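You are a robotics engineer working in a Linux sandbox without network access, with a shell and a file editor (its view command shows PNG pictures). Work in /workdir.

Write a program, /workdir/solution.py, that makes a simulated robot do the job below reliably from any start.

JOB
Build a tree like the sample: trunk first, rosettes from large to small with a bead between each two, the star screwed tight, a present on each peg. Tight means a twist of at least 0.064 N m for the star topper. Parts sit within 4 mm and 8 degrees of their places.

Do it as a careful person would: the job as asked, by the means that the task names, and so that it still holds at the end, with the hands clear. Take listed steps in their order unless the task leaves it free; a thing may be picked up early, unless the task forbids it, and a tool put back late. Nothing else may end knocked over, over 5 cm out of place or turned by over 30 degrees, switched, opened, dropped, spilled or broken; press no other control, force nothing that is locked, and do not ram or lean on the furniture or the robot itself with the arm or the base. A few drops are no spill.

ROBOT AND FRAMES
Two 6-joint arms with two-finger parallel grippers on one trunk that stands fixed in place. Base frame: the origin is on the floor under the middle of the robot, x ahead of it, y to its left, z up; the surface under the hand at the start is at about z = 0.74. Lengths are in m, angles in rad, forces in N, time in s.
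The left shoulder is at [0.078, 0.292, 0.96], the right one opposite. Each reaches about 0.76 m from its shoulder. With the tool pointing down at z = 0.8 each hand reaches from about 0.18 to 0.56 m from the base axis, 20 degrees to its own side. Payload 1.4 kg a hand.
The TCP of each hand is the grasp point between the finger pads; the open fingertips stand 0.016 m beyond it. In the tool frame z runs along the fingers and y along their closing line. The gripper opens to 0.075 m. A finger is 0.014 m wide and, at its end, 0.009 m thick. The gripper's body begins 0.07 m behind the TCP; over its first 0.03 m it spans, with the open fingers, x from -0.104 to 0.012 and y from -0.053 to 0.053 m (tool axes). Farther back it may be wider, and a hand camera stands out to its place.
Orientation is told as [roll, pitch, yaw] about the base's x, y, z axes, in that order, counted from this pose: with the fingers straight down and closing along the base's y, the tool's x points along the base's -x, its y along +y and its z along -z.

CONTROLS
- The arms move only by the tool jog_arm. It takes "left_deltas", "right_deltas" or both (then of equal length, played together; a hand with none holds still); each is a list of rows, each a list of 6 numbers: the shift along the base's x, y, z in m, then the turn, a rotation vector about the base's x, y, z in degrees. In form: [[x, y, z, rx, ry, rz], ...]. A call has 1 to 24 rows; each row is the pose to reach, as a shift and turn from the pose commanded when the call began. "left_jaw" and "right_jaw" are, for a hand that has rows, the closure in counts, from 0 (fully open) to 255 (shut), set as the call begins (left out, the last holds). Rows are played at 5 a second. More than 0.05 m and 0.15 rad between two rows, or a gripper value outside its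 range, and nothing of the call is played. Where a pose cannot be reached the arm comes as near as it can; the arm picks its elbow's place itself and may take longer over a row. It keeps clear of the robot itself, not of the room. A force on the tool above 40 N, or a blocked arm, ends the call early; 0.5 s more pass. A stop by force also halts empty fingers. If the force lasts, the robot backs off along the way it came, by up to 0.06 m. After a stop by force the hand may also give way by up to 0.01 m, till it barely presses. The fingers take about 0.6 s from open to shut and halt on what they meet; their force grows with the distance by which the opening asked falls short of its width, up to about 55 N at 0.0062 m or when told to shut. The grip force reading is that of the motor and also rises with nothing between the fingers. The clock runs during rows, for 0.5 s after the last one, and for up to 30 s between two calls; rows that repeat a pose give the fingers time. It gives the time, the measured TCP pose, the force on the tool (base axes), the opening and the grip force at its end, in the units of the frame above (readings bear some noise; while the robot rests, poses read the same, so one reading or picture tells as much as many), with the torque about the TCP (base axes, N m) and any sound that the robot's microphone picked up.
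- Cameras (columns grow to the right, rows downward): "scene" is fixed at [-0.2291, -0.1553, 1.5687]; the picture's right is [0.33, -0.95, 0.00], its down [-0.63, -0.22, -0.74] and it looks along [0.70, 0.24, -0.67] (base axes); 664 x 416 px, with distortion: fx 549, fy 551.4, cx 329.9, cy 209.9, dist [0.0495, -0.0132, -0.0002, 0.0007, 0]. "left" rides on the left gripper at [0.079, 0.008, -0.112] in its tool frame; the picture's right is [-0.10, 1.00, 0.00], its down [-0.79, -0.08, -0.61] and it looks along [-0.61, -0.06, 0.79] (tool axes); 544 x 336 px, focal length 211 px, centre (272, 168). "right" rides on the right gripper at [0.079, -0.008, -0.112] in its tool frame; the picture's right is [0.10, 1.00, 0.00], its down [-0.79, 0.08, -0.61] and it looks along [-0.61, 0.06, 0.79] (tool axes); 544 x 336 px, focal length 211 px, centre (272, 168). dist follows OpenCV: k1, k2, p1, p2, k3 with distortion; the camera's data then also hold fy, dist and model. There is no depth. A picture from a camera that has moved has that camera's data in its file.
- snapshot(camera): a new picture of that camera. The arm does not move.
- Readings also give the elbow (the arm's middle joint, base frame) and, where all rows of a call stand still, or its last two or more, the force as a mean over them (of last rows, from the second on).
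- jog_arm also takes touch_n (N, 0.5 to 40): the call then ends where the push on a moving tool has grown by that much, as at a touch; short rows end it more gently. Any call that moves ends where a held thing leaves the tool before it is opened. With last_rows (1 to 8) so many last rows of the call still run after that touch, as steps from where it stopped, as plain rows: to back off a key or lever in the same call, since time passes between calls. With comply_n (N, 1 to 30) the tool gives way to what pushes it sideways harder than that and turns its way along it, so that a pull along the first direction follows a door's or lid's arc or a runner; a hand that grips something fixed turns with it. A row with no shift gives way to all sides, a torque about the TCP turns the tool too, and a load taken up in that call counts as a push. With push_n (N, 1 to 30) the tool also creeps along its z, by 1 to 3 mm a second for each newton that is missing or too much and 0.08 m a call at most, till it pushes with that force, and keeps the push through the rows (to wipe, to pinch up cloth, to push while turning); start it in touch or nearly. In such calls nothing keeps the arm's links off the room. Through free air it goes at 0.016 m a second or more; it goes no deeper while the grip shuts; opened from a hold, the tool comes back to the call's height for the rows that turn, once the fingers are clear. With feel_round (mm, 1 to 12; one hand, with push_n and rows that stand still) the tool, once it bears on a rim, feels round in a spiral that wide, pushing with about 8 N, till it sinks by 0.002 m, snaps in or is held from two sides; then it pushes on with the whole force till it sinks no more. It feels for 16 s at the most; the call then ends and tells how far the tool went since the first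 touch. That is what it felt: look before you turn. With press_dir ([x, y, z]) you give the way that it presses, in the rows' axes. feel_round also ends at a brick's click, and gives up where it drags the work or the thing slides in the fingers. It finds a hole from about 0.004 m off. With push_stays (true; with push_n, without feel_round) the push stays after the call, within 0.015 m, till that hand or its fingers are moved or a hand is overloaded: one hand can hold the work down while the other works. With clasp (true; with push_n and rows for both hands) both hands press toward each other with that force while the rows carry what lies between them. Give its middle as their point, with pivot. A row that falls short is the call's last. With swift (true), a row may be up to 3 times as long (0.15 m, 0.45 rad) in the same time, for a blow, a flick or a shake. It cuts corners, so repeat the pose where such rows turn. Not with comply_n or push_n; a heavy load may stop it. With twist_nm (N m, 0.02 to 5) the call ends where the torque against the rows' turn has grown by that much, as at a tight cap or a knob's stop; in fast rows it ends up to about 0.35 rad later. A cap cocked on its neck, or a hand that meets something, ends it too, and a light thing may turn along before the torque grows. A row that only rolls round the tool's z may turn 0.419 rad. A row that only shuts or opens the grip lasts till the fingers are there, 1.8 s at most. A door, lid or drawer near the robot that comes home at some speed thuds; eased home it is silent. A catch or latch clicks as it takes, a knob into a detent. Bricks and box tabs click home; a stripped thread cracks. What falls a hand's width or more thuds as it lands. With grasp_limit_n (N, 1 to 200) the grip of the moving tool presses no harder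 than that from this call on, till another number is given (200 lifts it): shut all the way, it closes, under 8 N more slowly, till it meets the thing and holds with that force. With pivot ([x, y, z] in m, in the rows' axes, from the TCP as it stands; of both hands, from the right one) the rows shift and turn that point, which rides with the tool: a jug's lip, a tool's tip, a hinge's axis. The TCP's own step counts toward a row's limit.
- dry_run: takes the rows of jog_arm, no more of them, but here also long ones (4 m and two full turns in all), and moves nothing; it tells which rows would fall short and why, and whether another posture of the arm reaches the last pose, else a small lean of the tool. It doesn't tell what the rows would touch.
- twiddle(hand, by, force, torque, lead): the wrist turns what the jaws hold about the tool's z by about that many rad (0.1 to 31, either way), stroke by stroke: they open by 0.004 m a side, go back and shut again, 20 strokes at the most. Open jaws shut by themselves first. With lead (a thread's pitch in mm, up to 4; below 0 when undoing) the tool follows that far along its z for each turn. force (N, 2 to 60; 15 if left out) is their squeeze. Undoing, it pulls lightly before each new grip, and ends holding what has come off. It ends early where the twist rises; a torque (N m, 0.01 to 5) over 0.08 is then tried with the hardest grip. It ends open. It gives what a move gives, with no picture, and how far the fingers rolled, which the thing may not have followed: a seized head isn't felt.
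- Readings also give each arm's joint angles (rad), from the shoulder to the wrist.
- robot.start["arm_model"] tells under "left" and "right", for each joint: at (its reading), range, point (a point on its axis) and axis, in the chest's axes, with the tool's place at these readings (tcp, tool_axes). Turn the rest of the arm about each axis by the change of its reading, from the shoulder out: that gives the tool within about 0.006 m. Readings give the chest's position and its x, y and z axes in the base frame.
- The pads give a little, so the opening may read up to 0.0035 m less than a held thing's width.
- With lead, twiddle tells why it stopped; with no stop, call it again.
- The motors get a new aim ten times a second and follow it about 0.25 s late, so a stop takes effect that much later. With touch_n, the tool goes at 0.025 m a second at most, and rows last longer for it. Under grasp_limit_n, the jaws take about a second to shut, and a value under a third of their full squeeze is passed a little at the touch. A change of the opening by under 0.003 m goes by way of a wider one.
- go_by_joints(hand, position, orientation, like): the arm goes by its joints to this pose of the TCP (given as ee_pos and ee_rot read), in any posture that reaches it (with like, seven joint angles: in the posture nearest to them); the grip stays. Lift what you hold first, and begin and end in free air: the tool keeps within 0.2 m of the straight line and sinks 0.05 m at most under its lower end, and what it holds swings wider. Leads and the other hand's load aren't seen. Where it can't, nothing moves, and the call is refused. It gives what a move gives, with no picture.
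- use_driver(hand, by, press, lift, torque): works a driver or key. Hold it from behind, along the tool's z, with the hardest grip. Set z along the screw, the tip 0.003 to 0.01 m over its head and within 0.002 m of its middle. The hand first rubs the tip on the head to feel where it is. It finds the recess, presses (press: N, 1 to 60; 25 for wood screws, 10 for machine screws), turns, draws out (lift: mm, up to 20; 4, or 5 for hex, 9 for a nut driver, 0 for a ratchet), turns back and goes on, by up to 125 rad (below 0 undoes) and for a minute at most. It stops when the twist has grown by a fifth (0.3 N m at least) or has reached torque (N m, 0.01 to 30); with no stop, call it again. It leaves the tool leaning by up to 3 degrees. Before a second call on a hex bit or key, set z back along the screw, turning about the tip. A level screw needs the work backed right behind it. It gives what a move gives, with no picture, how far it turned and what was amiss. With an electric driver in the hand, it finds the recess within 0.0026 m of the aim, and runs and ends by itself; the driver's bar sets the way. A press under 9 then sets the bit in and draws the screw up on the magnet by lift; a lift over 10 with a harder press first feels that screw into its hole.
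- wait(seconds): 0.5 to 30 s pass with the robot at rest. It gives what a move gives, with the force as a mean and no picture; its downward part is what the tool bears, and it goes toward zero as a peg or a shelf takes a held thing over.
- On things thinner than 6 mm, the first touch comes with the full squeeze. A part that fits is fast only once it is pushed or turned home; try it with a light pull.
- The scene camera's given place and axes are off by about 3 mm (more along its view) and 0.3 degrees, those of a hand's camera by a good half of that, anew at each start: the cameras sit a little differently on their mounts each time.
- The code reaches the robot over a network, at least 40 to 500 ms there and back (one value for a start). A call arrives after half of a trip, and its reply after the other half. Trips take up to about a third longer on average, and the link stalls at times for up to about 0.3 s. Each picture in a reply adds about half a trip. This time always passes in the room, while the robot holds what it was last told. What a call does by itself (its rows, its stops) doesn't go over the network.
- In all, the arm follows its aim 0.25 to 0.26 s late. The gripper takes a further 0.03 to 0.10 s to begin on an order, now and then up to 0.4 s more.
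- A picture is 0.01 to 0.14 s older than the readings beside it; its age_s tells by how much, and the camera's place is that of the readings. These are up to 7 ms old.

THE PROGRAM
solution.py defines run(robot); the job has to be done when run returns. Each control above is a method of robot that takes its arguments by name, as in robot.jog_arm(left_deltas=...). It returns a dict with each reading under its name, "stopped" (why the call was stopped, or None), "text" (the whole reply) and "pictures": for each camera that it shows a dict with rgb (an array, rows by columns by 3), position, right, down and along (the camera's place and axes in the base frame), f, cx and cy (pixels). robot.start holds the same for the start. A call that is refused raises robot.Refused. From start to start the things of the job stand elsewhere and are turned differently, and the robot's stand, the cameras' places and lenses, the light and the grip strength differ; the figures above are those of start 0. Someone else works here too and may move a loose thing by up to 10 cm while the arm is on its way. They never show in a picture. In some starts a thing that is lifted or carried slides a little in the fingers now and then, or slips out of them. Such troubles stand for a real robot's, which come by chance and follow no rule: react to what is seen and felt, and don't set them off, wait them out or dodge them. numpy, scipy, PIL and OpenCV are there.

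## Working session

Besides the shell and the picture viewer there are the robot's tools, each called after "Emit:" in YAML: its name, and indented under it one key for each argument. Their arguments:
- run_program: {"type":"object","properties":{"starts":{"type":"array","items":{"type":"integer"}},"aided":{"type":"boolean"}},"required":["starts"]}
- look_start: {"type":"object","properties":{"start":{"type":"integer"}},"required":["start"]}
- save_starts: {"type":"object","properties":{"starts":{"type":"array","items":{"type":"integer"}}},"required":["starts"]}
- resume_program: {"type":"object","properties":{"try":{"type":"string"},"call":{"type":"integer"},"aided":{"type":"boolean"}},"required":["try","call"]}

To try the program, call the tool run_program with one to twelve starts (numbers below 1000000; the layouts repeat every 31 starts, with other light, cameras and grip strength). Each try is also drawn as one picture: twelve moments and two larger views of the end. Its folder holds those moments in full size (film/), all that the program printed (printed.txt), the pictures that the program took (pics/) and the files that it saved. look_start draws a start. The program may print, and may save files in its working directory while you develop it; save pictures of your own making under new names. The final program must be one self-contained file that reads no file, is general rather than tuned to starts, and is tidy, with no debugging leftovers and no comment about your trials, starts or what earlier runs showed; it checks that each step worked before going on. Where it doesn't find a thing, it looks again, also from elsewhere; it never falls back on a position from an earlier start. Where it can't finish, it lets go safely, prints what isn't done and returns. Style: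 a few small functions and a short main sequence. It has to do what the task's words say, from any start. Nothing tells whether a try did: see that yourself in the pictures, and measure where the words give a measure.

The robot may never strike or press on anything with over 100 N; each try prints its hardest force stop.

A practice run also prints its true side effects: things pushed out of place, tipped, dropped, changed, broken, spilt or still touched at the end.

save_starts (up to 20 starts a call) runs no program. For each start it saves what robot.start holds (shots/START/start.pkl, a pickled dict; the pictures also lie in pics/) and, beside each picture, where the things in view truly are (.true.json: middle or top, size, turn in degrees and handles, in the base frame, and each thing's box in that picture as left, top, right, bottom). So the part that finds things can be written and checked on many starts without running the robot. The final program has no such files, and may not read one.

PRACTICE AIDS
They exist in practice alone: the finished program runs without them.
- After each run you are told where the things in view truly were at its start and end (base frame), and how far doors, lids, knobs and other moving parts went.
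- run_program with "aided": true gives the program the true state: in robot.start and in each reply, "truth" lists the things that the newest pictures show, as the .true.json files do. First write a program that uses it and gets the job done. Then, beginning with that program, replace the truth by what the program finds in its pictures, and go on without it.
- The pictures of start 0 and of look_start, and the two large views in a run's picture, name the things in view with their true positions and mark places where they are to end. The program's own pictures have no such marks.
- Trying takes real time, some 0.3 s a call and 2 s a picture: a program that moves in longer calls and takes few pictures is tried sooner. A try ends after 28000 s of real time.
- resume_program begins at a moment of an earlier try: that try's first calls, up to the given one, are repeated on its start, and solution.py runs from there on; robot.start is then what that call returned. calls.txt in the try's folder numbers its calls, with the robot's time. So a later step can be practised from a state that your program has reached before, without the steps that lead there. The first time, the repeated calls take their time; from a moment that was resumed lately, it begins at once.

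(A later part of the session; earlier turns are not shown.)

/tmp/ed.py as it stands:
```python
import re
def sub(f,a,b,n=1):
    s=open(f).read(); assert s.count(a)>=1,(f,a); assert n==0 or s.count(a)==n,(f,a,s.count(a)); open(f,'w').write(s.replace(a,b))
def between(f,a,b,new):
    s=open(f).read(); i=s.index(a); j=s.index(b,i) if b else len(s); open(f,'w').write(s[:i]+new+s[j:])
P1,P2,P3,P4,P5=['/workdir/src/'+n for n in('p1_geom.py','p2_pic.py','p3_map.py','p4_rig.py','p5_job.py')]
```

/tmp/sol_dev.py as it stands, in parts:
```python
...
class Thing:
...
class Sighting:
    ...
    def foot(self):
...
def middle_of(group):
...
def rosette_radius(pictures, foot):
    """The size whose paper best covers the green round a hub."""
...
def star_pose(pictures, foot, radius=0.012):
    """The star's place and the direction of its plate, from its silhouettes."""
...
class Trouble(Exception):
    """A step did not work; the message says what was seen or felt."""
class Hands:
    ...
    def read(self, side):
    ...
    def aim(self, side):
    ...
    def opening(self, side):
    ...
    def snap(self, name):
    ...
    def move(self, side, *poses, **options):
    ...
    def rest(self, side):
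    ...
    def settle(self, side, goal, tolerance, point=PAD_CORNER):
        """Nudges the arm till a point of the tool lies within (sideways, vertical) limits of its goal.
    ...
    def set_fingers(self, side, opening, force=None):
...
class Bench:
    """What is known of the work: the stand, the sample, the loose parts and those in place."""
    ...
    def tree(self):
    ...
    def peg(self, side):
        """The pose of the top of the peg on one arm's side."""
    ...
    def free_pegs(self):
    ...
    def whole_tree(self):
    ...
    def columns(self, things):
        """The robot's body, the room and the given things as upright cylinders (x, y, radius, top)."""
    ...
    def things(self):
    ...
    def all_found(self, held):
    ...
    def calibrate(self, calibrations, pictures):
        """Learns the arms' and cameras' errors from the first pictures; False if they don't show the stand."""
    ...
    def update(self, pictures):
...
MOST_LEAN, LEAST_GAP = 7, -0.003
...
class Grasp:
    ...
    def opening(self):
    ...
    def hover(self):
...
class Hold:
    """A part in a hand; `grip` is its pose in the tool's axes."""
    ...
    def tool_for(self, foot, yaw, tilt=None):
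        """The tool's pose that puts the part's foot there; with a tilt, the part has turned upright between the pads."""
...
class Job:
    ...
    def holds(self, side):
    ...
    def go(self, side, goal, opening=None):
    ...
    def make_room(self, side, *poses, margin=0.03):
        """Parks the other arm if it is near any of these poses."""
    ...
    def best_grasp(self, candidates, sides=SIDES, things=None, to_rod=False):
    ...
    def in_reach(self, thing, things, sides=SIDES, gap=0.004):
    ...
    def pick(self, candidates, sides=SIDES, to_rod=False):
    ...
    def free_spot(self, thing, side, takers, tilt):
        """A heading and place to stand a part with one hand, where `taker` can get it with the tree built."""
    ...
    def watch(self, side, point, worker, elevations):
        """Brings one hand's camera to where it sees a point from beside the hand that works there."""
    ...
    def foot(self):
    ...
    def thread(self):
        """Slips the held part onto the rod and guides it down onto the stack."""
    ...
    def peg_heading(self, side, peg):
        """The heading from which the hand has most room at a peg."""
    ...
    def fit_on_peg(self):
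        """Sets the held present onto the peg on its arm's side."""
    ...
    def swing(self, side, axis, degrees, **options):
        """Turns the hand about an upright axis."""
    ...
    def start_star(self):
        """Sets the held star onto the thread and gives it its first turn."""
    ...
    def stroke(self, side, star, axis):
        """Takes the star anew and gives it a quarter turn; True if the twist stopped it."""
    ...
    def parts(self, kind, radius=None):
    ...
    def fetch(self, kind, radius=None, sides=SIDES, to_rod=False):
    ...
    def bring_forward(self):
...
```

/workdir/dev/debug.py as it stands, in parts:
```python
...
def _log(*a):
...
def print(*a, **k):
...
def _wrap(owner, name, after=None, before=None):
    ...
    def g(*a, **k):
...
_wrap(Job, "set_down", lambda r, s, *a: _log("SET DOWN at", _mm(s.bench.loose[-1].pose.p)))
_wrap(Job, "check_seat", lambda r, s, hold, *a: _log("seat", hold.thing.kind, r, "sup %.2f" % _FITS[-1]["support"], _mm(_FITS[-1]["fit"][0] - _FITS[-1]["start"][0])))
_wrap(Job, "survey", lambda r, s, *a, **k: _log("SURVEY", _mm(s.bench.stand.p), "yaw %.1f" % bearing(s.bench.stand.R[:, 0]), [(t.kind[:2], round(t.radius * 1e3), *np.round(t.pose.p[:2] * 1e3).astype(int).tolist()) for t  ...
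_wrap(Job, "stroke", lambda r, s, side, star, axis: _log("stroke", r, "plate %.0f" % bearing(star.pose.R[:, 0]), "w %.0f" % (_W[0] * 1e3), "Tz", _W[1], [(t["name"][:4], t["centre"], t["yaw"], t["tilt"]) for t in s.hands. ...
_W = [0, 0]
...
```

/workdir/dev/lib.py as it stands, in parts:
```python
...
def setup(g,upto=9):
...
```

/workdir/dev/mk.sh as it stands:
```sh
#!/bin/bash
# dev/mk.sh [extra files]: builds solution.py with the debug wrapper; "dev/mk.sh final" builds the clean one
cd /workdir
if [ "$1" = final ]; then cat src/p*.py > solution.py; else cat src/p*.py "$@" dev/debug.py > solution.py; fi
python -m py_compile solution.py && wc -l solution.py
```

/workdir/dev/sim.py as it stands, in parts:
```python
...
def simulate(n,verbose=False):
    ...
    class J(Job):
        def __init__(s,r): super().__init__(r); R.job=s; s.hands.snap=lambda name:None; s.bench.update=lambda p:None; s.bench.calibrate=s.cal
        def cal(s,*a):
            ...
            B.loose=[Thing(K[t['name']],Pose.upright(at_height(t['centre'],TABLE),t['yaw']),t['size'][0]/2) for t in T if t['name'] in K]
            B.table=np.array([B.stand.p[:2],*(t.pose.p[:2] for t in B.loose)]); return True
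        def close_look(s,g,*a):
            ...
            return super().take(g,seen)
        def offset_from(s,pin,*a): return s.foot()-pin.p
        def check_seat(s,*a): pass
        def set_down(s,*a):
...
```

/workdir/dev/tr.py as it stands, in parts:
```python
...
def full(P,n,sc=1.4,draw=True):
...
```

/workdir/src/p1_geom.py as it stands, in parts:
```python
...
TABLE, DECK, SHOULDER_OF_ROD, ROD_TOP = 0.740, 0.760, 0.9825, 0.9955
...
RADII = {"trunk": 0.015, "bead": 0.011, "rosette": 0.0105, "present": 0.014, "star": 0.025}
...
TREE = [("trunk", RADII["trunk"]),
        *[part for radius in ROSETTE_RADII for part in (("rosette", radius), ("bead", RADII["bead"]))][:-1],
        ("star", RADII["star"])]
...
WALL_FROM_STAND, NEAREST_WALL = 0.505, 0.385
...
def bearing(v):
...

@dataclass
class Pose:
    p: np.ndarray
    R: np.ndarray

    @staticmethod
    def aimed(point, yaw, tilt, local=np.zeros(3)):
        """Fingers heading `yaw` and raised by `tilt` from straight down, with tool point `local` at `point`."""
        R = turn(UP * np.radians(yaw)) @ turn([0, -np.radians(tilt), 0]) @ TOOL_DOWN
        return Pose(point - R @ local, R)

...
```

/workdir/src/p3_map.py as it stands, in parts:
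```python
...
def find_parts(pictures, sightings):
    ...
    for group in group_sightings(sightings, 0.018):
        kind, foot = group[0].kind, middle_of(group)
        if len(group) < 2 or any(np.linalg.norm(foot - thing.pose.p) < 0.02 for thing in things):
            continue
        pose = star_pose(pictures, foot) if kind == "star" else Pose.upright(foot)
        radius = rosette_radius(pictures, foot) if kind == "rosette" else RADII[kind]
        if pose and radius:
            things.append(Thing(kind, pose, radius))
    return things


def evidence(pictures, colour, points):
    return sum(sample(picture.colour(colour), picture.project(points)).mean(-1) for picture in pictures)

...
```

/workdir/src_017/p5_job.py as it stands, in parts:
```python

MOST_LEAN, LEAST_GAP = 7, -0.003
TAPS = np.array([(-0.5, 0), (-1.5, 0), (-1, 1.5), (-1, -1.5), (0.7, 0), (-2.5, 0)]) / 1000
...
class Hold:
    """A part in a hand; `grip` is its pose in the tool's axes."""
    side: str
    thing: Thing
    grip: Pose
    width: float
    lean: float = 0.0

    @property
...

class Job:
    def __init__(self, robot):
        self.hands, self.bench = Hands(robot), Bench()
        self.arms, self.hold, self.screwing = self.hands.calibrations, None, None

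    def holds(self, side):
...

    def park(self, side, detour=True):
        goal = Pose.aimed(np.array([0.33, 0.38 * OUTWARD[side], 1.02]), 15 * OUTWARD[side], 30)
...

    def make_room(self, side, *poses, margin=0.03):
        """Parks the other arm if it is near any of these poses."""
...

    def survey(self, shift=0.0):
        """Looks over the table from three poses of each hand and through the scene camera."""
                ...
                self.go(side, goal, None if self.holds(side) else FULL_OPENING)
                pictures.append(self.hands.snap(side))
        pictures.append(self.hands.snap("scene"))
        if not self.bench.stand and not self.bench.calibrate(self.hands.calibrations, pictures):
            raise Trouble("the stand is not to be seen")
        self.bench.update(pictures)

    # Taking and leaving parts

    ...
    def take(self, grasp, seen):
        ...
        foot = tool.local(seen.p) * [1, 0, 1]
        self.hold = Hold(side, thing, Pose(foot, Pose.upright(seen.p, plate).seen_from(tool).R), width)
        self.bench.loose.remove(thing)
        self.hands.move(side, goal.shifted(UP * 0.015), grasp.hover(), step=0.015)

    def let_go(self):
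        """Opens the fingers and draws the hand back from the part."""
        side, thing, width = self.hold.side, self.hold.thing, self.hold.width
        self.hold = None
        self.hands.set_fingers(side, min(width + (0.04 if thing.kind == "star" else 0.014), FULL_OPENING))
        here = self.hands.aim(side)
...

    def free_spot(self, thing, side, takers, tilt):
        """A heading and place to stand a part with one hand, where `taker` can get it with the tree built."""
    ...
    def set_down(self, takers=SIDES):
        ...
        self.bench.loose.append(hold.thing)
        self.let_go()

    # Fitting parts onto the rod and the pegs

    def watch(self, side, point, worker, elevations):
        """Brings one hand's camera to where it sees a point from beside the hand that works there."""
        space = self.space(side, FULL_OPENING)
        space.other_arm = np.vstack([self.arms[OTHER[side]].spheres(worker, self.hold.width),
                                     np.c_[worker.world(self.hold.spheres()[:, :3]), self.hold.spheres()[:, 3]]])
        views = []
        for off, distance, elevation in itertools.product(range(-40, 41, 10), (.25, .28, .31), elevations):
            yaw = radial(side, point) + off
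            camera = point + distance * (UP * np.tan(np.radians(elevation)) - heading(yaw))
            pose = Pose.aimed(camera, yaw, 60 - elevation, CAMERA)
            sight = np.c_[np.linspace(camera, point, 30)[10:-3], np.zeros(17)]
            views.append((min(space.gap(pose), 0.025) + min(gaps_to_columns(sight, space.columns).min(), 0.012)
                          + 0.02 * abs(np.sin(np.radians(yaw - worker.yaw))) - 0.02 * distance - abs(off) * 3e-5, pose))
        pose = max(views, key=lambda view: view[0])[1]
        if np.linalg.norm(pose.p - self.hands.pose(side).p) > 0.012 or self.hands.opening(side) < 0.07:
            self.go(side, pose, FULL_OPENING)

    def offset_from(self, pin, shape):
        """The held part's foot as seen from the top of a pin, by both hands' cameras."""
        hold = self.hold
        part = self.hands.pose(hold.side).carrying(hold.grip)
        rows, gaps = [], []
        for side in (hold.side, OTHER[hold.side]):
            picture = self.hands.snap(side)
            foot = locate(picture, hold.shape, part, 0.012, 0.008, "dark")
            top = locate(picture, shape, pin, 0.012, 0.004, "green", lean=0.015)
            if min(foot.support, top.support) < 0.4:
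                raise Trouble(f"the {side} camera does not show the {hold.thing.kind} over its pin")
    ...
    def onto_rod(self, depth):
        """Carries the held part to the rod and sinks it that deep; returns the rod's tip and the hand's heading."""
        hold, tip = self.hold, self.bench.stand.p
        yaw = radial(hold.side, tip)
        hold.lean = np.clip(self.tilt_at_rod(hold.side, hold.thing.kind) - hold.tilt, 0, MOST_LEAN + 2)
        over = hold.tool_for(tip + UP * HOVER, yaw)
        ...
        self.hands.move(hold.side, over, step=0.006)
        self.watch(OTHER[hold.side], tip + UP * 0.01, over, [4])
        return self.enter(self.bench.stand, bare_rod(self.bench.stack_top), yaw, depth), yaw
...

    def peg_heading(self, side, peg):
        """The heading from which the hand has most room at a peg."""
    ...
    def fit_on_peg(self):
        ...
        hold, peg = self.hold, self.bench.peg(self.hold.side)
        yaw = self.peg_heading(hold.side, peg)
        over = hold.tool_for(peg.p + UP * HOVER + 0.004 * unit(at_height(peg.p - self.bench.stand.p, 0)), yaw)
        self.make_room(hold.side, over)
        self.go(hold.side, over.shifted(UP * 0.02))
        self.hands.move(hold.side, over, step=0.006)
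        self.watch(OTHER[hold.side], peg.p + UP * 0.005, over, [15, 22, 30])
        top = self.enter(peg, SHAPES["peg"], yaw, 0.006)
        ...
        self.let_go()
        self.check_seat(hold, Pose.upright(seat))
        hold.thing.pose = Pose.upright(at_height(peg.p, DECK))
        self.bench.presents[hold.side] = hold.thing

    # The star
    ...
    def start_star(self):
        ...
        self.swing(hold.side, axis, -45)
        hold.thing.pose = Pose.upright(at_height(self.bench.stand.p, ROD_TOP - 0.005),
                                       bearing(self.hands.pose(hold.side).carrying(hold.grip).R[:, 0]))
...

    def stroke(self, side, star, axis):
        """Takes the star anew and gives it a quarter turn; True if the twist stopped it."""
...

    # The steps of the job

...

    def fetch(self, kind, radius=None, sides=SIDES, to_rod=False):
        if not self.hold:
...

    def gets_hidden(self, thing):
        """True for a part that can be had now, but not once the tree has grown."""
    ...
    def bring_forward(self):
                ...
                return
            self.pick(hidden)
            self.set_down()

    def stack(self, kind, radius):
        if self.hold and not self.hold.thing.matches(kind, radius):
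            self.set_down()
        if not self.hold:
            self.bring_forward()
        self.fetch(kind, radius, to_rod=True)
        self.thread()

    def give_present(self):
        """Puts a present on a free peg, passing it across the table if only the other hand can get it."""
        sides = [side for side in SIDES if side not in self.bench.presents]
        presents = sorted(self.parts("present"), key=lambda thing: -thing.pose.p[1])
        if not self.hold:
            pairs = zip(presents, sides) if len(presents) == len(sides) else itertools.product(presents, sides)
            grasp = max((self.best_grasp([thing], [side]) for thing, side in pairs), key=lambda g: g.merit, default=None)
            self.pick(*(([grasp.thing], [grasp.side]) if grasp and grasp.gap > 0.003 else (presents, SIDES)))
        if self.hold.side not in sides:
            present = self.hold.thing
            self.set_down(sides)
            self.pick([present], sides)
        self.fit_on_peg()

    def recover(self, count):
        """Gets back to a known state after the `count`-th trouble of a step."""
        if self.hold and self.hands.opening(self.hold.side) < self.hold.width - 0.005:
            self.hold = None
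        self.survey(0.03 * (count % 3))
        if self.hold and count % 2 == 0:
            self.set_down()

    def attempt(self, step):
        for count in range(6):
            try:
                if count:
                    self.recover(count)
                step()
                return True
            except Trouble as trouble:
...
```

```bash
cd /workdir; cat > /tmp/e2.py <<'E'
exec(open('/tmp/ed.py').read())
between(P3,'''        kind, foot = group[0].kind, middle_of(group)
''','def evidence','''        kind, foot = group[0].kind, middle_of(group)
        if len(group) > 1:
            pose = star_pose(pictures, foot) if kind == "star" else Pose.upright(foot)
            radius = rosette_radius(pictures, foot) if kind == "rosette" else RADII[kind]
            if pose and radius and all(np.linalg.norm(pose.p - thing.pose.p) > RADII[kind] + 0.01 for thing in things):
                things.append(Thing(kind, pose, radius))
    return things


''')
sub(P5,'''TAPS = ''','''# Where the left hand looks from (x, y, z, yaw, tilt): over the whole table, and closer, counted from the stand.
OVERVIEWS = ((.27, .15, 1.04, -5, 8), (.34, .17, 1.06, -15, 33), (.32, .36, 1.05, 8, 22))
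CLOSER_VIEWS = ((-.06, .17, .97, -25, 22), (-.12, .33, .97, 0, 15))
TAPS = ''')
sub(P5,'''    """A part in a hand; `grip` is its pose in the tool's axes."""
    side: str
    thing: Thing
    grip: Pose
    width: float
    lean: float = 0.0
''','''    """A part in a hand; `grip` is its pose in the tool's axes, `place` the part as it is to end."""
    side: str
    thing: Thing
    grip: Pose
    width: float
    taken_at: float
    lean: float = 0.0
    place: Thing = None
''')
sub(P5,'''        self.arms, self.hold, self.screwing = self.hands.calibrations, None, None
''','''        self.arms = self.hands.calibrations
        self.hold = self.unsure = self.screwing = None
''')
between(P5,'    def park(','    def make_room','''    def side_pose(self, side, x, y, z, yaw, tilt, origin=np.zeros(3)):
        """A pose given for the left hand, mirrored for the right one and kept off the wall."""
        point = np.array([origin[0] + x, min(origin[1] + y * OUTWARD[side], self.bench.wall - 0.11), z])
        return Pose.aimed(point, yaw * OUTWARD[side], tilt)

    def park(self, side, detour=True):
        goal = self.side_pose(side, 0.33, 0.38, 1.02, 15, 30)
        if detour:
            self.go(side, goal)
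        else:
            self.hands.move(side, *self.space(side).route(self.hands.pose(side), goal) or [])

''')
between(P5,'    def survey(','    # Taking and leaving','''    def looks(self, views, inward, origin=np.zeros(3)):
        """A picture from each of these views that each hand can get to."""
        for (x, y, *rest), side in itertools.product(views, SIDES):
            goal = self.side_pose(side, x, y - inward, *rest, origin)
            if self.space(side, FULL_OPENING, alone=True).gap(goal) > 0.01:
                self.go(side, goal, None if self.holds(side) else FULL_OPENING)
                yield self.hands.snap(side)

    def survey(self, inward=0.0):
        """Maps the table from both hands and the scene camera, and looks closer if a part is missing."""
        pictures = [*self.looks(OVERVIEWS, inward), self.hands.snap("scene")]
        if not self.bench.stand and not self.bench.calibrate(self.hands.calibrations, pictures):
            raise Trouble("the stand is not to be seen")
        self.bench.update(pictures)
        if not self.bench.all_found([self.hold.thing] if self.hold else []):
            self.bench.update([*pictures, *self.looks(CLOSER_VIEWS, inward, self.bench.stand.p)])

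''')
sub(P5,'''            pictures.append(self.hands.snap(side))
        pose = thing.pose
''','''            pictures.append(self.hands.snap(side))
            if locate(pictures[-1], SHAPES[thing.kind], thing.pose, 0.025).support < 0.25:
                return None
        pose = thing.pose
''')
sub(P5,'''        self.hold = Hold(side, thing, Pose(foot, Pose.upright(seen.p, plate).seen_from(tool).R), width)
        self.bench.loose.remove(thing)
        self.hands.move(side, goal.shifted(UP * 0.015), grasp.hover(), step=0.015)
''','''        self.hold = Hold(side, thing, Pose(foot, Pose.upright(seen.p, plate).seen_from(tool).R), width, grasp.yaw)
        self.bench.loose.remove(thing)
        lifted = goal.shifted(UP * 0.03)
        self.hands.move(side, above, lifted if self.arms[side].room(lifted) > 0.015 else grasp.hover(), step=0.015)
''')
sub(P5,'''    def let_go(self):
        """Opens the fingers and draws the hand back from the part."""
        side, thing, width = self.hold.side, self.hold.thing, self.hold.width
        self.hold = None
''','''    def part_from(self):
        """Notes that the part has left the hand; if it had a place to go to, it may be there."""
        self.hold, self.unsure = None, self.hold.place
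        if self.unsure:
            self.bench.placed.append(self.unsure)

    def let_go(self):
        """Opens the fingers and draws the hand back from the part."""
        side, thing, width = self.hold.side, self.hold.thing, self.hold.width
        self.part_from()
''')
between(P5,'    def free_spot(','    # Fitting parts','''    def free_spot(self, takers):
        """A place and heading to stand the held part, where one of `takers` can get it with the tree built."""
        side, thing, others = self.hold.side, self.hold.thing, self.bench.loose
        later = [*others, *self.bench.whole_tree()]
        hull = cv2.convexHull(self.bench.table.astype(np.float32))
        spots = [np.array([x, y, TABLE]) for x in np.arange(0.3, 0.7, 0.02) for y in np.arange(-0.5, 0.5, 0.02)
                 if cv2.pointPolygonTest(hull, (x, y), True) > 0]
        room = gaps_to_columns(np.c_[spots, np.full(len(spots), thing.radius)], self.bench.columns(later))
        needed = filter(None, (self.best_grasp([other], to_rod=other.kind != "present") for other in others))
        lanes = [self.arms[grasp.side].spheres(grasp.pose(), grasp.opening) for grasp in needed]
        for k in np.argsort(-room)[:np.sum(room > 0.015)]:
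            trial = Thing(thing.kind, Pose.upright(spots[k]), thing.radius)
            column = np.array([[*spots[k][:2], thing.radius, TABLE + thing.height]])
            if any(gaps_to_columns(lane, column).min() < 0.008 for lane in lanes):
                continue
            for yaw in radial(side, spots[k]) + np.array([0, -20, 20, -40, 40]):
                leave = Grasp(side, trial, yaw, self.hold.tilt, self.hold.width)
                space = self.space(side, leave.opening, alone=True)
                poses = (leave.pose(), leave.hover(), leave.pose().shifted(-0.04 * heading(yaw)))
                if (min(map(space.gap, poses)) > 0.008 and space.arm.room(leave.hover()) > 0.015
                        and self.in_reach(trial, later, takers, 0.008)):
                    return spots[k], yaw
        raise Trouble("there is no free place on the table")

    def set_down(self, spot, yaw):
        hold = self.hold
        hold.lean, hold.place = 0.0, None
        goal = hold.tool_for(spot, yaw)
        over = max(goal.shifted(UP * 0.04), goal.shifted(UP * 0.025 - 0.015 * heading(yaw)),
                   key=lambda pose: min(self.arms[hold.side].room(pose), 0.015))
        self.make_room(hold.side, goal, over)
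        self.go(hold.side, over)
        self.hands.move(hold.side, goal.shifted(UP * 0.01), goal.shifted(-UP * 0.002), step=0.008)
        hold.thing.pose = Pose.upright(spot, bearing(self.hands.pose(hold.side).carrying(hold.grip).R[:, 0]))
        self.bench.loose.append(hold.thing)
        self.let_go()

    def put_back(self):
        self.set_down(self.hold.thing.pose.p, self.hold.taken_at)

''')
between(P5,'    def watch(','    def offset_from','''    def watch(self, side, point, elevations):
        """Brings one hand's camera to where it sees a point from beside the other hand."""
        space, worker = self.space(side, FULL_OPENING), self.hands.pose(OTHER[side])
        if self.hold:
            load = self.hold.spheres()
            space.other_arm = np.vstack([space.other_arm, np.c_[worker.world(load[:, :3]), load[:, 3]]])
        views = []
        for off, distance, elevation in itertools.product(range(-40, 41, 10), (.25, .28, .31), elevations):
            yaw = radial(side, point) + off
            camera = point + distance * (UP * np.tan(np.radians(elevation)) - heading(yaw))
            pose = Pose.aimed(camera, yaw, 60 - elevation, CAMERA)
            sight = np.c_[np.linspace(camera, point, 30)[10:-3], np.zeros(17)]
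            views.append((min(space.gap(pose), 0.025) + np.clip(gaps_to_columns(sight, space.columns).min(), 0, 0.012)
                          + 0.02 * abs(np.sin(np.radians(yaw - worker.yaw))) - 0.02 * distance - abs(off) * 3e-5, pose))
        pose = max(views, key=lambda view: view[0])[1]
        if np.linalg.norm(pose.p - self.hands.pose(side).p) > 0.012 or self.hands.opening(side) < 0.07:
            self.go(side, pose, FULL_OPENING)

''')
sub(P5,'''part, 0.012, 0.008, "dark")''','''part, 0.012, 0.005, "dark")''')
sub(P5,'''            if min(foot.support, top.support) < 0.4:''','''            if foot.support < 0.3 or top.support < 0.4:''')
sub(P5,'''        hold, tip = self.hold, self.bench.stand.p
        yaw = radial(hold.side, tip)
''','''        hold, tip = self.hold, self.bench.stand.p
        yaw, hold.place = radial(hold.side, tip), self.bench.whole_tree()[len(self.bench.tree)]
''')
sub(P5,'tip + UP * 0.01, over, [4])','tip + UP * 0.01, [4])')
between(P5,'''        self.let_go()
        self.check_seat(hold, Pose.upright(at_height(tip''','    def peg_heading','''        self.let_go()
        self.check_seat(hold.side, at_height(tip, seat + tip[2] - ROD_TOP))

    def shows_seated(self, side, foot):
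        """True if this hand's camera finds the unsure part standing there."""
        self.hands.rest(side)
        shape = SHAPES["star's foot" if self.unsure.kind == "star" else self.unsure.kind]
        fit = locate(self.hands.snap(side), shape, Pose.upright(foot), 0.012)
        return fit.support > 0.45 and np.linalg.norm(fit.pose.p - foot) < 0.008

    def check_seat(self, side, foot):
        if not self.shows_seated(side, foot):
            raise Trouble(f"the {self.unsure.kind} does not show in its place")
        self.unsure = None

    def settle_doubt(self):
        """Looks with each hand whether the unsure part is in its place, and strikes it off if not."""
        part = self.unsure
        for side in sorted(SIDES, key=lambda side: np.linalg.norm(part.middle - arm_base(side))):
            self.park(OTHER[side])
            self.watch(side, part.middle, [4] if part.middle[2] > 0.9 else [15, 22, 30])
            if self.shows_seated(side, part.pose.p):
                break
        else:
            self.bench.placed.remove(part)
        self.unsure = None

''')
sub(P5,'''        yaw = self.peg_heading(hold.side, peg)
''','''        yaw = self.peg_heading(hold.side, peg)
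        hold.place = Thing("present", Pose.upright(at_height(peg.p, DECK)), RADII["present"])
''')
sub(P5,'peg.p + UP * 0.005, over, [15','peg.p + UP * 0.005, [15')
sub(P5,'''        self.check_seat(hold, Pose.upright(seat))
        hold.thing.pose = Pose.upright(at_height(peg.p, DECK))
        self.bench.presents[hold.side] = hold.thing
''','''        self.check_seat(hold.side, seat)
''')
between(P5,'''        hold.thing.pose = Pose.upright(at_height(self.bench.stand.p, ROD_TOP - 0.005),''','    def stroke','''        plate = bearing(self.hands.pose(hold.side).carrying(hold.grip).R[:, 0])
        hold.place.pose = Pose.upright(at_height(self.bench.stand.p, ROD_TOP - 0.007), plate)
        self.screwing = Screwing(hold.side, axis)
        self.part_from()
        self.hands.set_fingers(hold.side, FULL_OPENING)

''')
between(P5,'    def stroke(','    # The steps of the job','''    def stroke(self):
        """Takes the star anew and gives it a quarter turn; True if the twist stopped it."""
        side, axis, star = self.screwing.side, self.screwing.axis, self.bench.tree[-1]
        plate, middle = bearing(star.pose.R[:, 0]), radial(side, axis)
        yaw = middle + 10 + wrap(plate - middle - 10, 90)
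        centre = axis + UP * (0.049 - min(self.screwing.strokes * 0.00025, 0.006))
        tilt = next((tilt for tilt in (70, 80) if self.arms[side].room(Pose.aimed(centre, middle + 55, tilt)) > 0.02), 88)
        here, goal = self.hands.aim(side), Pose.aimed(centre, yaw, tilt)
        clear = [Pose.aimed(centre + UP * 0.03 - 0.03 * heading(angle), angle, tilt) for angle in np.linspace(here.yaw, yaw, 4)]
        if np.linalg.norm(here.p - centre) > 0.06:
            self.park(OTHER[side])
            self.go(side, clear[-1], FULL_OPENING)
            del clear[:-1]
        self.hands.move(side, *clear, clear[-1], goal.shifted(UP * 0.008), goal, angle=0.145)
        self.hands.settle(side, goal, (0.0015, 0.002), np.zeros(3))
        width = self.hands.set_fingers(side, 0, GRIP_FORCE)
        stop = self.swing(side, axis, middle - 45 - yaw, twist_nm=TWIST) if width > 0.005 else None
        self.hands.set_fingers(side, FULL_OPENING)
        if width <= 0.005:
            self.unsure = star
            raise Trouble("the fingers did not meet the star")
        star.pose = Pose.upright(star.pose.p, self.hands.pose(side).yaw + (90 if width > 0.03 else 0))
        self.screwing.strokes += 1
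        return stop is not None and "torque" in stop

    def screw_star(self):
        """Turns the star down till strokes in a row end on the twist; it takes more of them to believe an early end."""
        if len(self.bench.tree) < len(TREE):
            self.fetch("star")
            self.start_star()
        side, stops = self.screwing.side, 0
        while stops < (2 if self.screwing.strokes > 20 else 3):
            if self.screwing.strokes > 60:
                raise Trouble("the star turns without getting tight")
            stops = stops + 1 if self.stroke() else 0
        self.unsure, here = None, self.hands.aim(side)
        self.hands.move(side, here.shifted(UP * 0.03 - 0.04 * heading(here.yaw)), step=0.015)
        self.park(side)

''')
between(P5,'    def fetch(','    def gets_hidden','''    def fetch(self, kind, radius=None):
        if not self.hold:
            self.pick(self.parts(kind, radius), to_rod=True)

''')
between(P5,'''            self.pick(hidden)
''',None,'''            self.pick(hidden)
            self.set_down(*self.free_spot(SIDES))

    def stack(self, level):
        """Puts the part of this level onto the rod, unless it is there."""
        if len(self.bench.tree) > level:
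            return
        if self.hold and not self.hold.place:
            self.put_back()
        if not self.hold:
            self.bring_forward()
        self.fetch(*TREE[level])
        self.thread()

    def pick_present(self, sides):
        """Takes a present with the hand on its peg's side if that is easy, else with any hand."""
        presents = sorted(self.parts("present"), key=lambda thing: -thing.pose.p[1])
        pairs = zip(presents, sides) if len(presents) == len(sides) else itertools.product(presents, sides)
        grasp = max((self.best_grasp([thing], [side]) for thing, side in pairs), key=lambda g: g.merit, default=None)
        self.pick(*(([grasp.thing], [grasp.side]) if grasp and grasp.merit > 0.001 else (presents, SIDES)))

    def give_present(self, count):
        """Brings the presents on the pegs up to this count, passing one across the table if need be."""
        sides = self.bench.free_pegs()
        if len(SIDES) - len(sides) >= count:
            return
        if not self.hold:
            self.pick_present(sides)
        if self.hold.side not in sides:
            present = self.hold.thing
            self.set_down(*self.free_spot(sides))
            self.pick([present], sides)
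        self.fit_on_peg()

    def recover(self, count):
        """Gets back to a known state after the `count`-th trouble of a step."""
        if self.hold and self.hands.opening(self.hold.side) < self.hold.width - 0.005:
            self.part_from()
        self.survey(0.025 * (count % 3))
        if self.unsure:
            self.settle_doubt()
        if self.hold and count % 2 == 0:
            self.put_back()

    def attempt(self, step):
        for count in range(7):
            try:
                if count:
                    self.recover(count)
                step()
                return True
            except Trouble as trouble:
                print(f"Trouble: {trouble}.")
        return False

    def withdraw(self):
        if self.hold:
            self.put_back()
        for side in SIDES:
            self.park(side)


def run(robot):
    job = Job(robot)
    steps = [("finding the work", job.survey),
             *((f"the {kind} ({radius * 2000:.0f} mm)", functools.partial(job.stack, level))
               for level, (kind, radius) in enumerate(TREE[:-1])),
             ("screwing the star tight", job.screw_star), ("finding the pegs", job.survey),
             ("the first present", functools.partial(job.give_present, 1)),
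             ("the second present", functools.partial(job.give_present, 2))]
    while steps and job.attempt(steps[0][1]):
        del steps[0]
    job.attempt(job.withdraw)
    print("Not done: " + ", ".join(name for name, _ in steps) if steps else "The tree is built.")
''')
sub(P5,'''class Job:
''','''@dataclass
class Screwing:
    """The hand that turns the star, the star's foot as that arm reckons it, and the strokes so far."""
    side: str
    axis: np.ndarray
    strokes: int = 0


class Job:
''')
sub(P5,'MOST_LEAN, LEAST_GAP = 7, -0.003','MOST_LEAN, LEAST_GAP, TWIST = 7, -0.003, 0.12')
D='/workdir/dev/debug.py'
sub(D,'''_wrap(Job, "check_seat", lambda r, s, hold, *a: _log("seat", hold.thing.kind, r,''','''_wrap(Job, "shows_seated", lambda r, s, *a: _log("seat", s.unsure.kind, r,''')
sub(D,'''lambda r, s, side, star, axis: _log("stroke", r, "plate %.0f" % bearing(star.pose.R[:, 0]),''','''lambda r, s: _log("stroke", r, "plate %.0f" % bearing(s.bench.tree[-1].pose.R[:, 0]),''')
sub(D,'''_log("SURVEY", _mm''','''_log("SURVEY", len(_PICS), s.bench.all_found([s.hold.thing] if s.hold else []), _mm''')
S='/workdir/dev/sim.py'
sub(S,"def check_seat(s,*a): pass","def shows_seated(s,*a): return True")
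sub(S,"B.table=np.array","B.wall=B.stand.p[1]+WALL_FROM_STAND; B.table=np.array")
sub(S,"s.hands.snap=lambda name:None;","s.hands.snap=lambda name:None;")
E
python /tmp/e2.py && dev/mk.sh && cd dev && time OMP_NUM_THREADS=1 python sim.py 6 9 11 29
```

```text
1594 solution.py
6 20s cpu 2 ['\n  File "/tmp/sol_dev.py", line 1520, in run\n    while steps and job.attempt(steps[0][1]):\n                    ~~~~~~~~~~~^^^^^^^^^^^^^\n  File "/tmp/sol_dev.py", line 1499, in attempt\n    step()\n    ~~~~^^\n  File "/tmp/sol_dev.py", line 1056, in survey\n    if not self.bench.stand and not self.bench.calibrate(self.hands.calibrations, pictures):\n                                    ~~~~~~~~~~~~~~~~~~~~^^^^^^^^^^^^^^^^^^^^^^^^^^^^^^^^^^^\n  File "/workdir/dev/sim.py", line 36, in cal\n    st=[t for t in T if t[\'name\']==\'tree stand\'][0]; B=s.bench; B.stand=Pose.upright(at_height(st[\'centre\'],ROD_TOP),st[\'yaw\'])\n       ~~~~~~~~~~~~~~~~~~~~~~~~~~~~~~~~~~~~~~~~~^^^\nIndexError: list index out of range\n'] [] {}
9 21s cpu 2 ['\n  File "/tmp/sol_dev.py", line 1520, in run\n    while steps and job.attempt(steps[0][1]):\n                    ~~~~~~~~~~~^^^^^^^^^^^^^\n  File "/tmp/sol_dev.py", line 1499, in attempt\n    step()\n    ~~~~^^\n  File "/tmp/sol_dev.py", line 1056, in survey\n    if not self.bench.stand and not self.bench.calibrate(self.hands.calibrations, pictures):\n                                    ~~~~~~~~~~~~~~~~~~~~^^^^^^^^^^^^^^^^^^^^^^^^^^^^^^^^^^^\n  File "/workdir/dev/sim.py", line 36, in cal\n    st=[t for t in T if t[\'name\']==\'tree stand\'][0]; B=s.bench; B.stand=Pose.upright(at_height(st[\'centre\'],ROD_TOP),st[\'yaw\'])\n       ~~~~~~~~~~~~~~~~~~~~~~~~~~~~~~~~~~~~~~~~~^^^\nIndexError: list index out of range\n'] [] {}
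11 20s cpu 2 ['\n  File "/tmp/sol_dev.py", line 1520, in run\n    while steps and job.attempt(steps[0][1]):\n                    ~~~~~~~~~~~^^^^^^^^^^^^^\n  File "/tmp/sol_dev.py", line 1499, in attempt\n    step()\n    ~~~~^^\n  File "/tmp/sol_dev.py", line 1056, in survey\n    if not self.bench.stand and not self.bench.calibrate(self.hands.calibrations, pictures):\n                                    ~~~~~~~~~~~~~~~~~~~~^^^^^^^^^^^^^^^^^^^^^^^^^^^^^^^^^^^\n  File "/workdir/dev/sim.py", line 36, in cal\n    st=[t for t in T if t[\'name\']==\'tree stand\'][0]; B=s.bench; B.stand=Pose.upright(at_height(st[\'centre\'],ROD_TOP),st[\'yaw\'])\n       ~~~~~~~~~~~~~~~~~~~~~~~~~~~~~~~~~~~~~~~~~^^^\nIndexError: list index out of range\n'] [] {}
29 20s cpu 2 ['\n  File "/tmp/sol_dev.py", line 1520, in run\n    while steps and job.attempt(steps[0][1]):\n                    ~~~~~~~~~~~^^^^^^^^^^^^^\n  File "/tmp/sol_dev.py", line 1499, in attempt\n    step()\n    ~~~~^^\n  File "/tmp/sol_dev.py", line 1056, in survey\n    if not self.bench.stand and not self.bench.calibrate(self.hands.calibrations, pictures):\n                                    ~~~~~~~~~~~~~~~~~~~~^^^^^^^^^^^^^^^^^^^^^^^^^^^^^^^^^^^\n  File "/workdir/dev/sim.py", line 36, in cal\n    st=[t for t in T if t[\'name\']==\'tree stand\'][0]; B=s.bench; B.stand=Pose.upright(at_height(st[\'centre\'],ROD_TOP),st[\'yaw\'])\n       ~~~~~~~~~~~~~~~~~~~~~~~~~~~~~~~~~~~~~~~~~^^^\nIndexError: list index out of range\n'] [] {}
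real	0m5.748s
user	0m8.810s
sys	0m0.320s
```

```bash
cd /workdir; time OMP_NUM_THREADS=1 python dev/sim.py 6 9 11 29 13 18 2>&1 | cut -c1-900
```

```text
6 714s cpu 72 [] ['MOVE@0 present [ 0.67 -0.08]->[ 0.54 -0.4 ]'] {}
9 734s cpu 103 [] ['MOVE@13 present [0.66 0.07]->[ 0.48 -0.24]'] {}
11 697s cpu 62 [] [] {}
29 767s cpu 99 [] ['MOVE@0 present [ 0.62 -0.07]->[ 0.64 -0.18]', 'MOVE@13 present [ 0.68 -0.09]->[0.46 0.18]'] {'go': "-2@0('right', [0.569, -0.055, 0.824], -18, 37, ['pick', 'bring_forward', 'stack'], 'alone -0.002')"}
13 433s cpu 107 ['Trouble: there is no free place on the table.', 'Not done: the trunk (30 mm), the rosette (140 mm), the bead (22 mm), t'] ['MOVE@0 present [ 0.65 -0.14]->[0.56 0.14]', 'MOVE@0 present [ 0.67 -0.05]->[ 0.67 -0.05]', 'MOVE@0 present [ 0.67 -0.05]->[ 0.67 -0.05]', 'MOVE@0 present [ 0.67 -0.05]->[ 0.67 -0.05]', 'MOVE@0 present [ 0.67 -0.05]->[ 0.67 -0.05]', 'MOVE@0 present [ 0.67 -0.05]->[ 0.67 -0.05]', 'MOVE@0 present [ 0.67 -0.05]->[ 0.67 -0.05]', 'MOVE@0 present [ 0.67 -0.05]->[ 0.67 -0.05]'] {}
18 782s cpu 126 [] ['MOVE@0 present [ 0.68 -0.13]->[ 0.54 -0.28]', 'pres:r+10/50 g-1 r27', 'MOVE@0 present [ 0.71 -0.08]->[ 0.68 -0.2 ]', 'MOVE@13 present [ 0.68 -0.2 ]->[0.52 0.22]'] {'take': "-1@0('right', [0.7, -0.081, 0.768], 29, 50, ['pick', 'bring_forward', 'stack'], 'alone -0.001')"}
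real	5m28.619s
user	9m21.173s
sys	0m0.412s
```

```bash
cd /workdir; cat > /tmp/e3.py <<'E'
exec(open('/tmp/ed.py').read())
between(P5,'''        for k in np.argsort(-room)[:np.sum(room > 0.015)]:''','    def set_down','''        for margin, k in itertools.product((0.008, 0.004, 0.001), np.argsort(-room)[:np.sum(room > 0.015)]):
            trial = Thing(thing.kind, Pose.upright(spots[k]), thing.radius)
            column = np.array([[*spots[k][:2], thing.radius, TABLE + thing.height]])
            if any(gaps_to_columns(lane, column).min() < margin for lane in lanes):
                continue
            for yaw in radial(side, spots[k]) + np.array([0, -20, 20, -40, 40, -60, 60]):
                leave = Grasp(side, trial, yaw, self.hold.tilt, self.hold.width)
                space = Space(self.arms[side], columns, leave.opening)
                poses = (leave.pose(), leave.hover(), leave.pose().shifted(UP * 0.012 - 0.04 * heading(yaw)))
                if (all(space.gap(pose) > margin for pose in poses) and space.arm.room(leave.hover()) > 0.015
                        and self.in_reach(trial, later, takers, margin)):
                    return spots[k], yaw
        raise Trouble("there is no free place on the table")

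''')
sub(P5,'''        later = [*others, *self.bench.whole_tree()]
        hull''','''        later, columns = [*others, *self.bench.whole_tree()], self.bench.columns(self.bench.things())
        hull''')
E
python /tmp/e3.py; (time OMP_NUM_THREADS=1 python dev/sim.py 13 14 21 23) 2>&1 | cut -c1-600
```

```text
14 711s cpu 58 [] [] {}
13 757s cpu 86 [] ['MOVE@0 present [ 0.65 -0.14]->[ 0.64 -0.2 ]', 'MOVE@0 present [ 0.67 -0.05]->[0.54 0.18]'] {}
21 764s cpu 93 [] ['MOVE@0 present [ 0.66 -0.09]->[ 0.56 -0.38]', 'MOVE@0 present [ 0.66 -0.03]->[0.66 0.02]'] {}
23 744s cpu 77 [] ['MOVE@0 present [ 0.64 -0.11]->[0.54 0.06]', 'MOVE@13 present [ 0.64 -0.05]->[0.42 0.2 ]'] {'take': "-3@5('right', [0.399, 0.247, 0.796], 58, 50, ['pick', 'fetch', 'stack'], 'alone 0.047')"}

real	2m44.135s
user	5m9.418s
sys	0m0.398s
```

```bash
cd /workdir; cat > /tmp/t.py <<'E'
import sys; sys.path.insert(0,'/workdir/dev')
from lib import *; setup(globals())
for x,y,z,yaw,t in ((.33,.38,1.02,15,30),(.33,.38,1.10,15,40),(.33,.28,1.10,15,40),(.35,.28,1.12,10,45),(.35,.38,1.12,15,45),(.36,.28,1.15,10,50)):
    P=Pose.aimed(np.array([x,y,z]),yaw,t); pts,_,room=posture('left',P); S=Calibration('left').spheres(P,.075)
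    print(x,y,z,t,'room %.3f'%room,'elbow',pts[2].round(2),'max y %.3f'%(S[:,1]+S[:,3]).max(),'min z %.2f'%(S[:,2]-S[:,3]).min(), 'gap %.3f'%Space(Calibration('left'),Bench().columns([]),.075).gap(P))
E
python /tmp/t.py
```

```text
0.33 0.38 1.02 30 room 0.088 elbow [0.01 0.29 1.21] max y 0.450 min z 1.01 gap 0.068
0.33 0.38 1.1 40 room 0.072 elbow [-0.01  0.28  1.21] max y 0.446 min z 1.09 gap 0.099
0.33 0.28 1.1 40 room 0.062 elbow [-0.01  0.31  1.21] max y 0.353 min z 1.09 gap 0.102
0.35 0.28 1.12 45 room 0.074 elbow [-0.01  0.31  1.21] max y 0.351 min z 1.11 gap 0.114
0.35 0.38 1.12 45 room 0.080 elbow [-0.    0.28  1.21] max y 0.443 min z 1.11 gap 0.115
0.36 0.28 1.15 50 room 0.076 elbow [-0.    0.31  1.21] max y 0.352 min z 1.14 gap 0.130
```

```bash
cd /workdir; sed -i 's/self.side_pose(side, 0.33, 0.38, 1.02, 15, 30)/self.side_pose(side, 0.35, 0.38, 1.11, 15, 43)/' src/p5_job.py; OMP_NUM_THREADS=1 python dev/sim.py 23 10 2>&1 | cut -c1-500; dev/mk.sh; rm -rf src_018; cp -r src src_018
```

```text
10 692s cpu 68 [] [] {}
23 745s cpu 78 [] ['MOVE@0 present [ 0.64 -0.11]->[0.54 0.06]', 'MOVE@13 present [ 0.64 -0.05]->[0.42 0.2 ]'] {}
1594 solution.py
```

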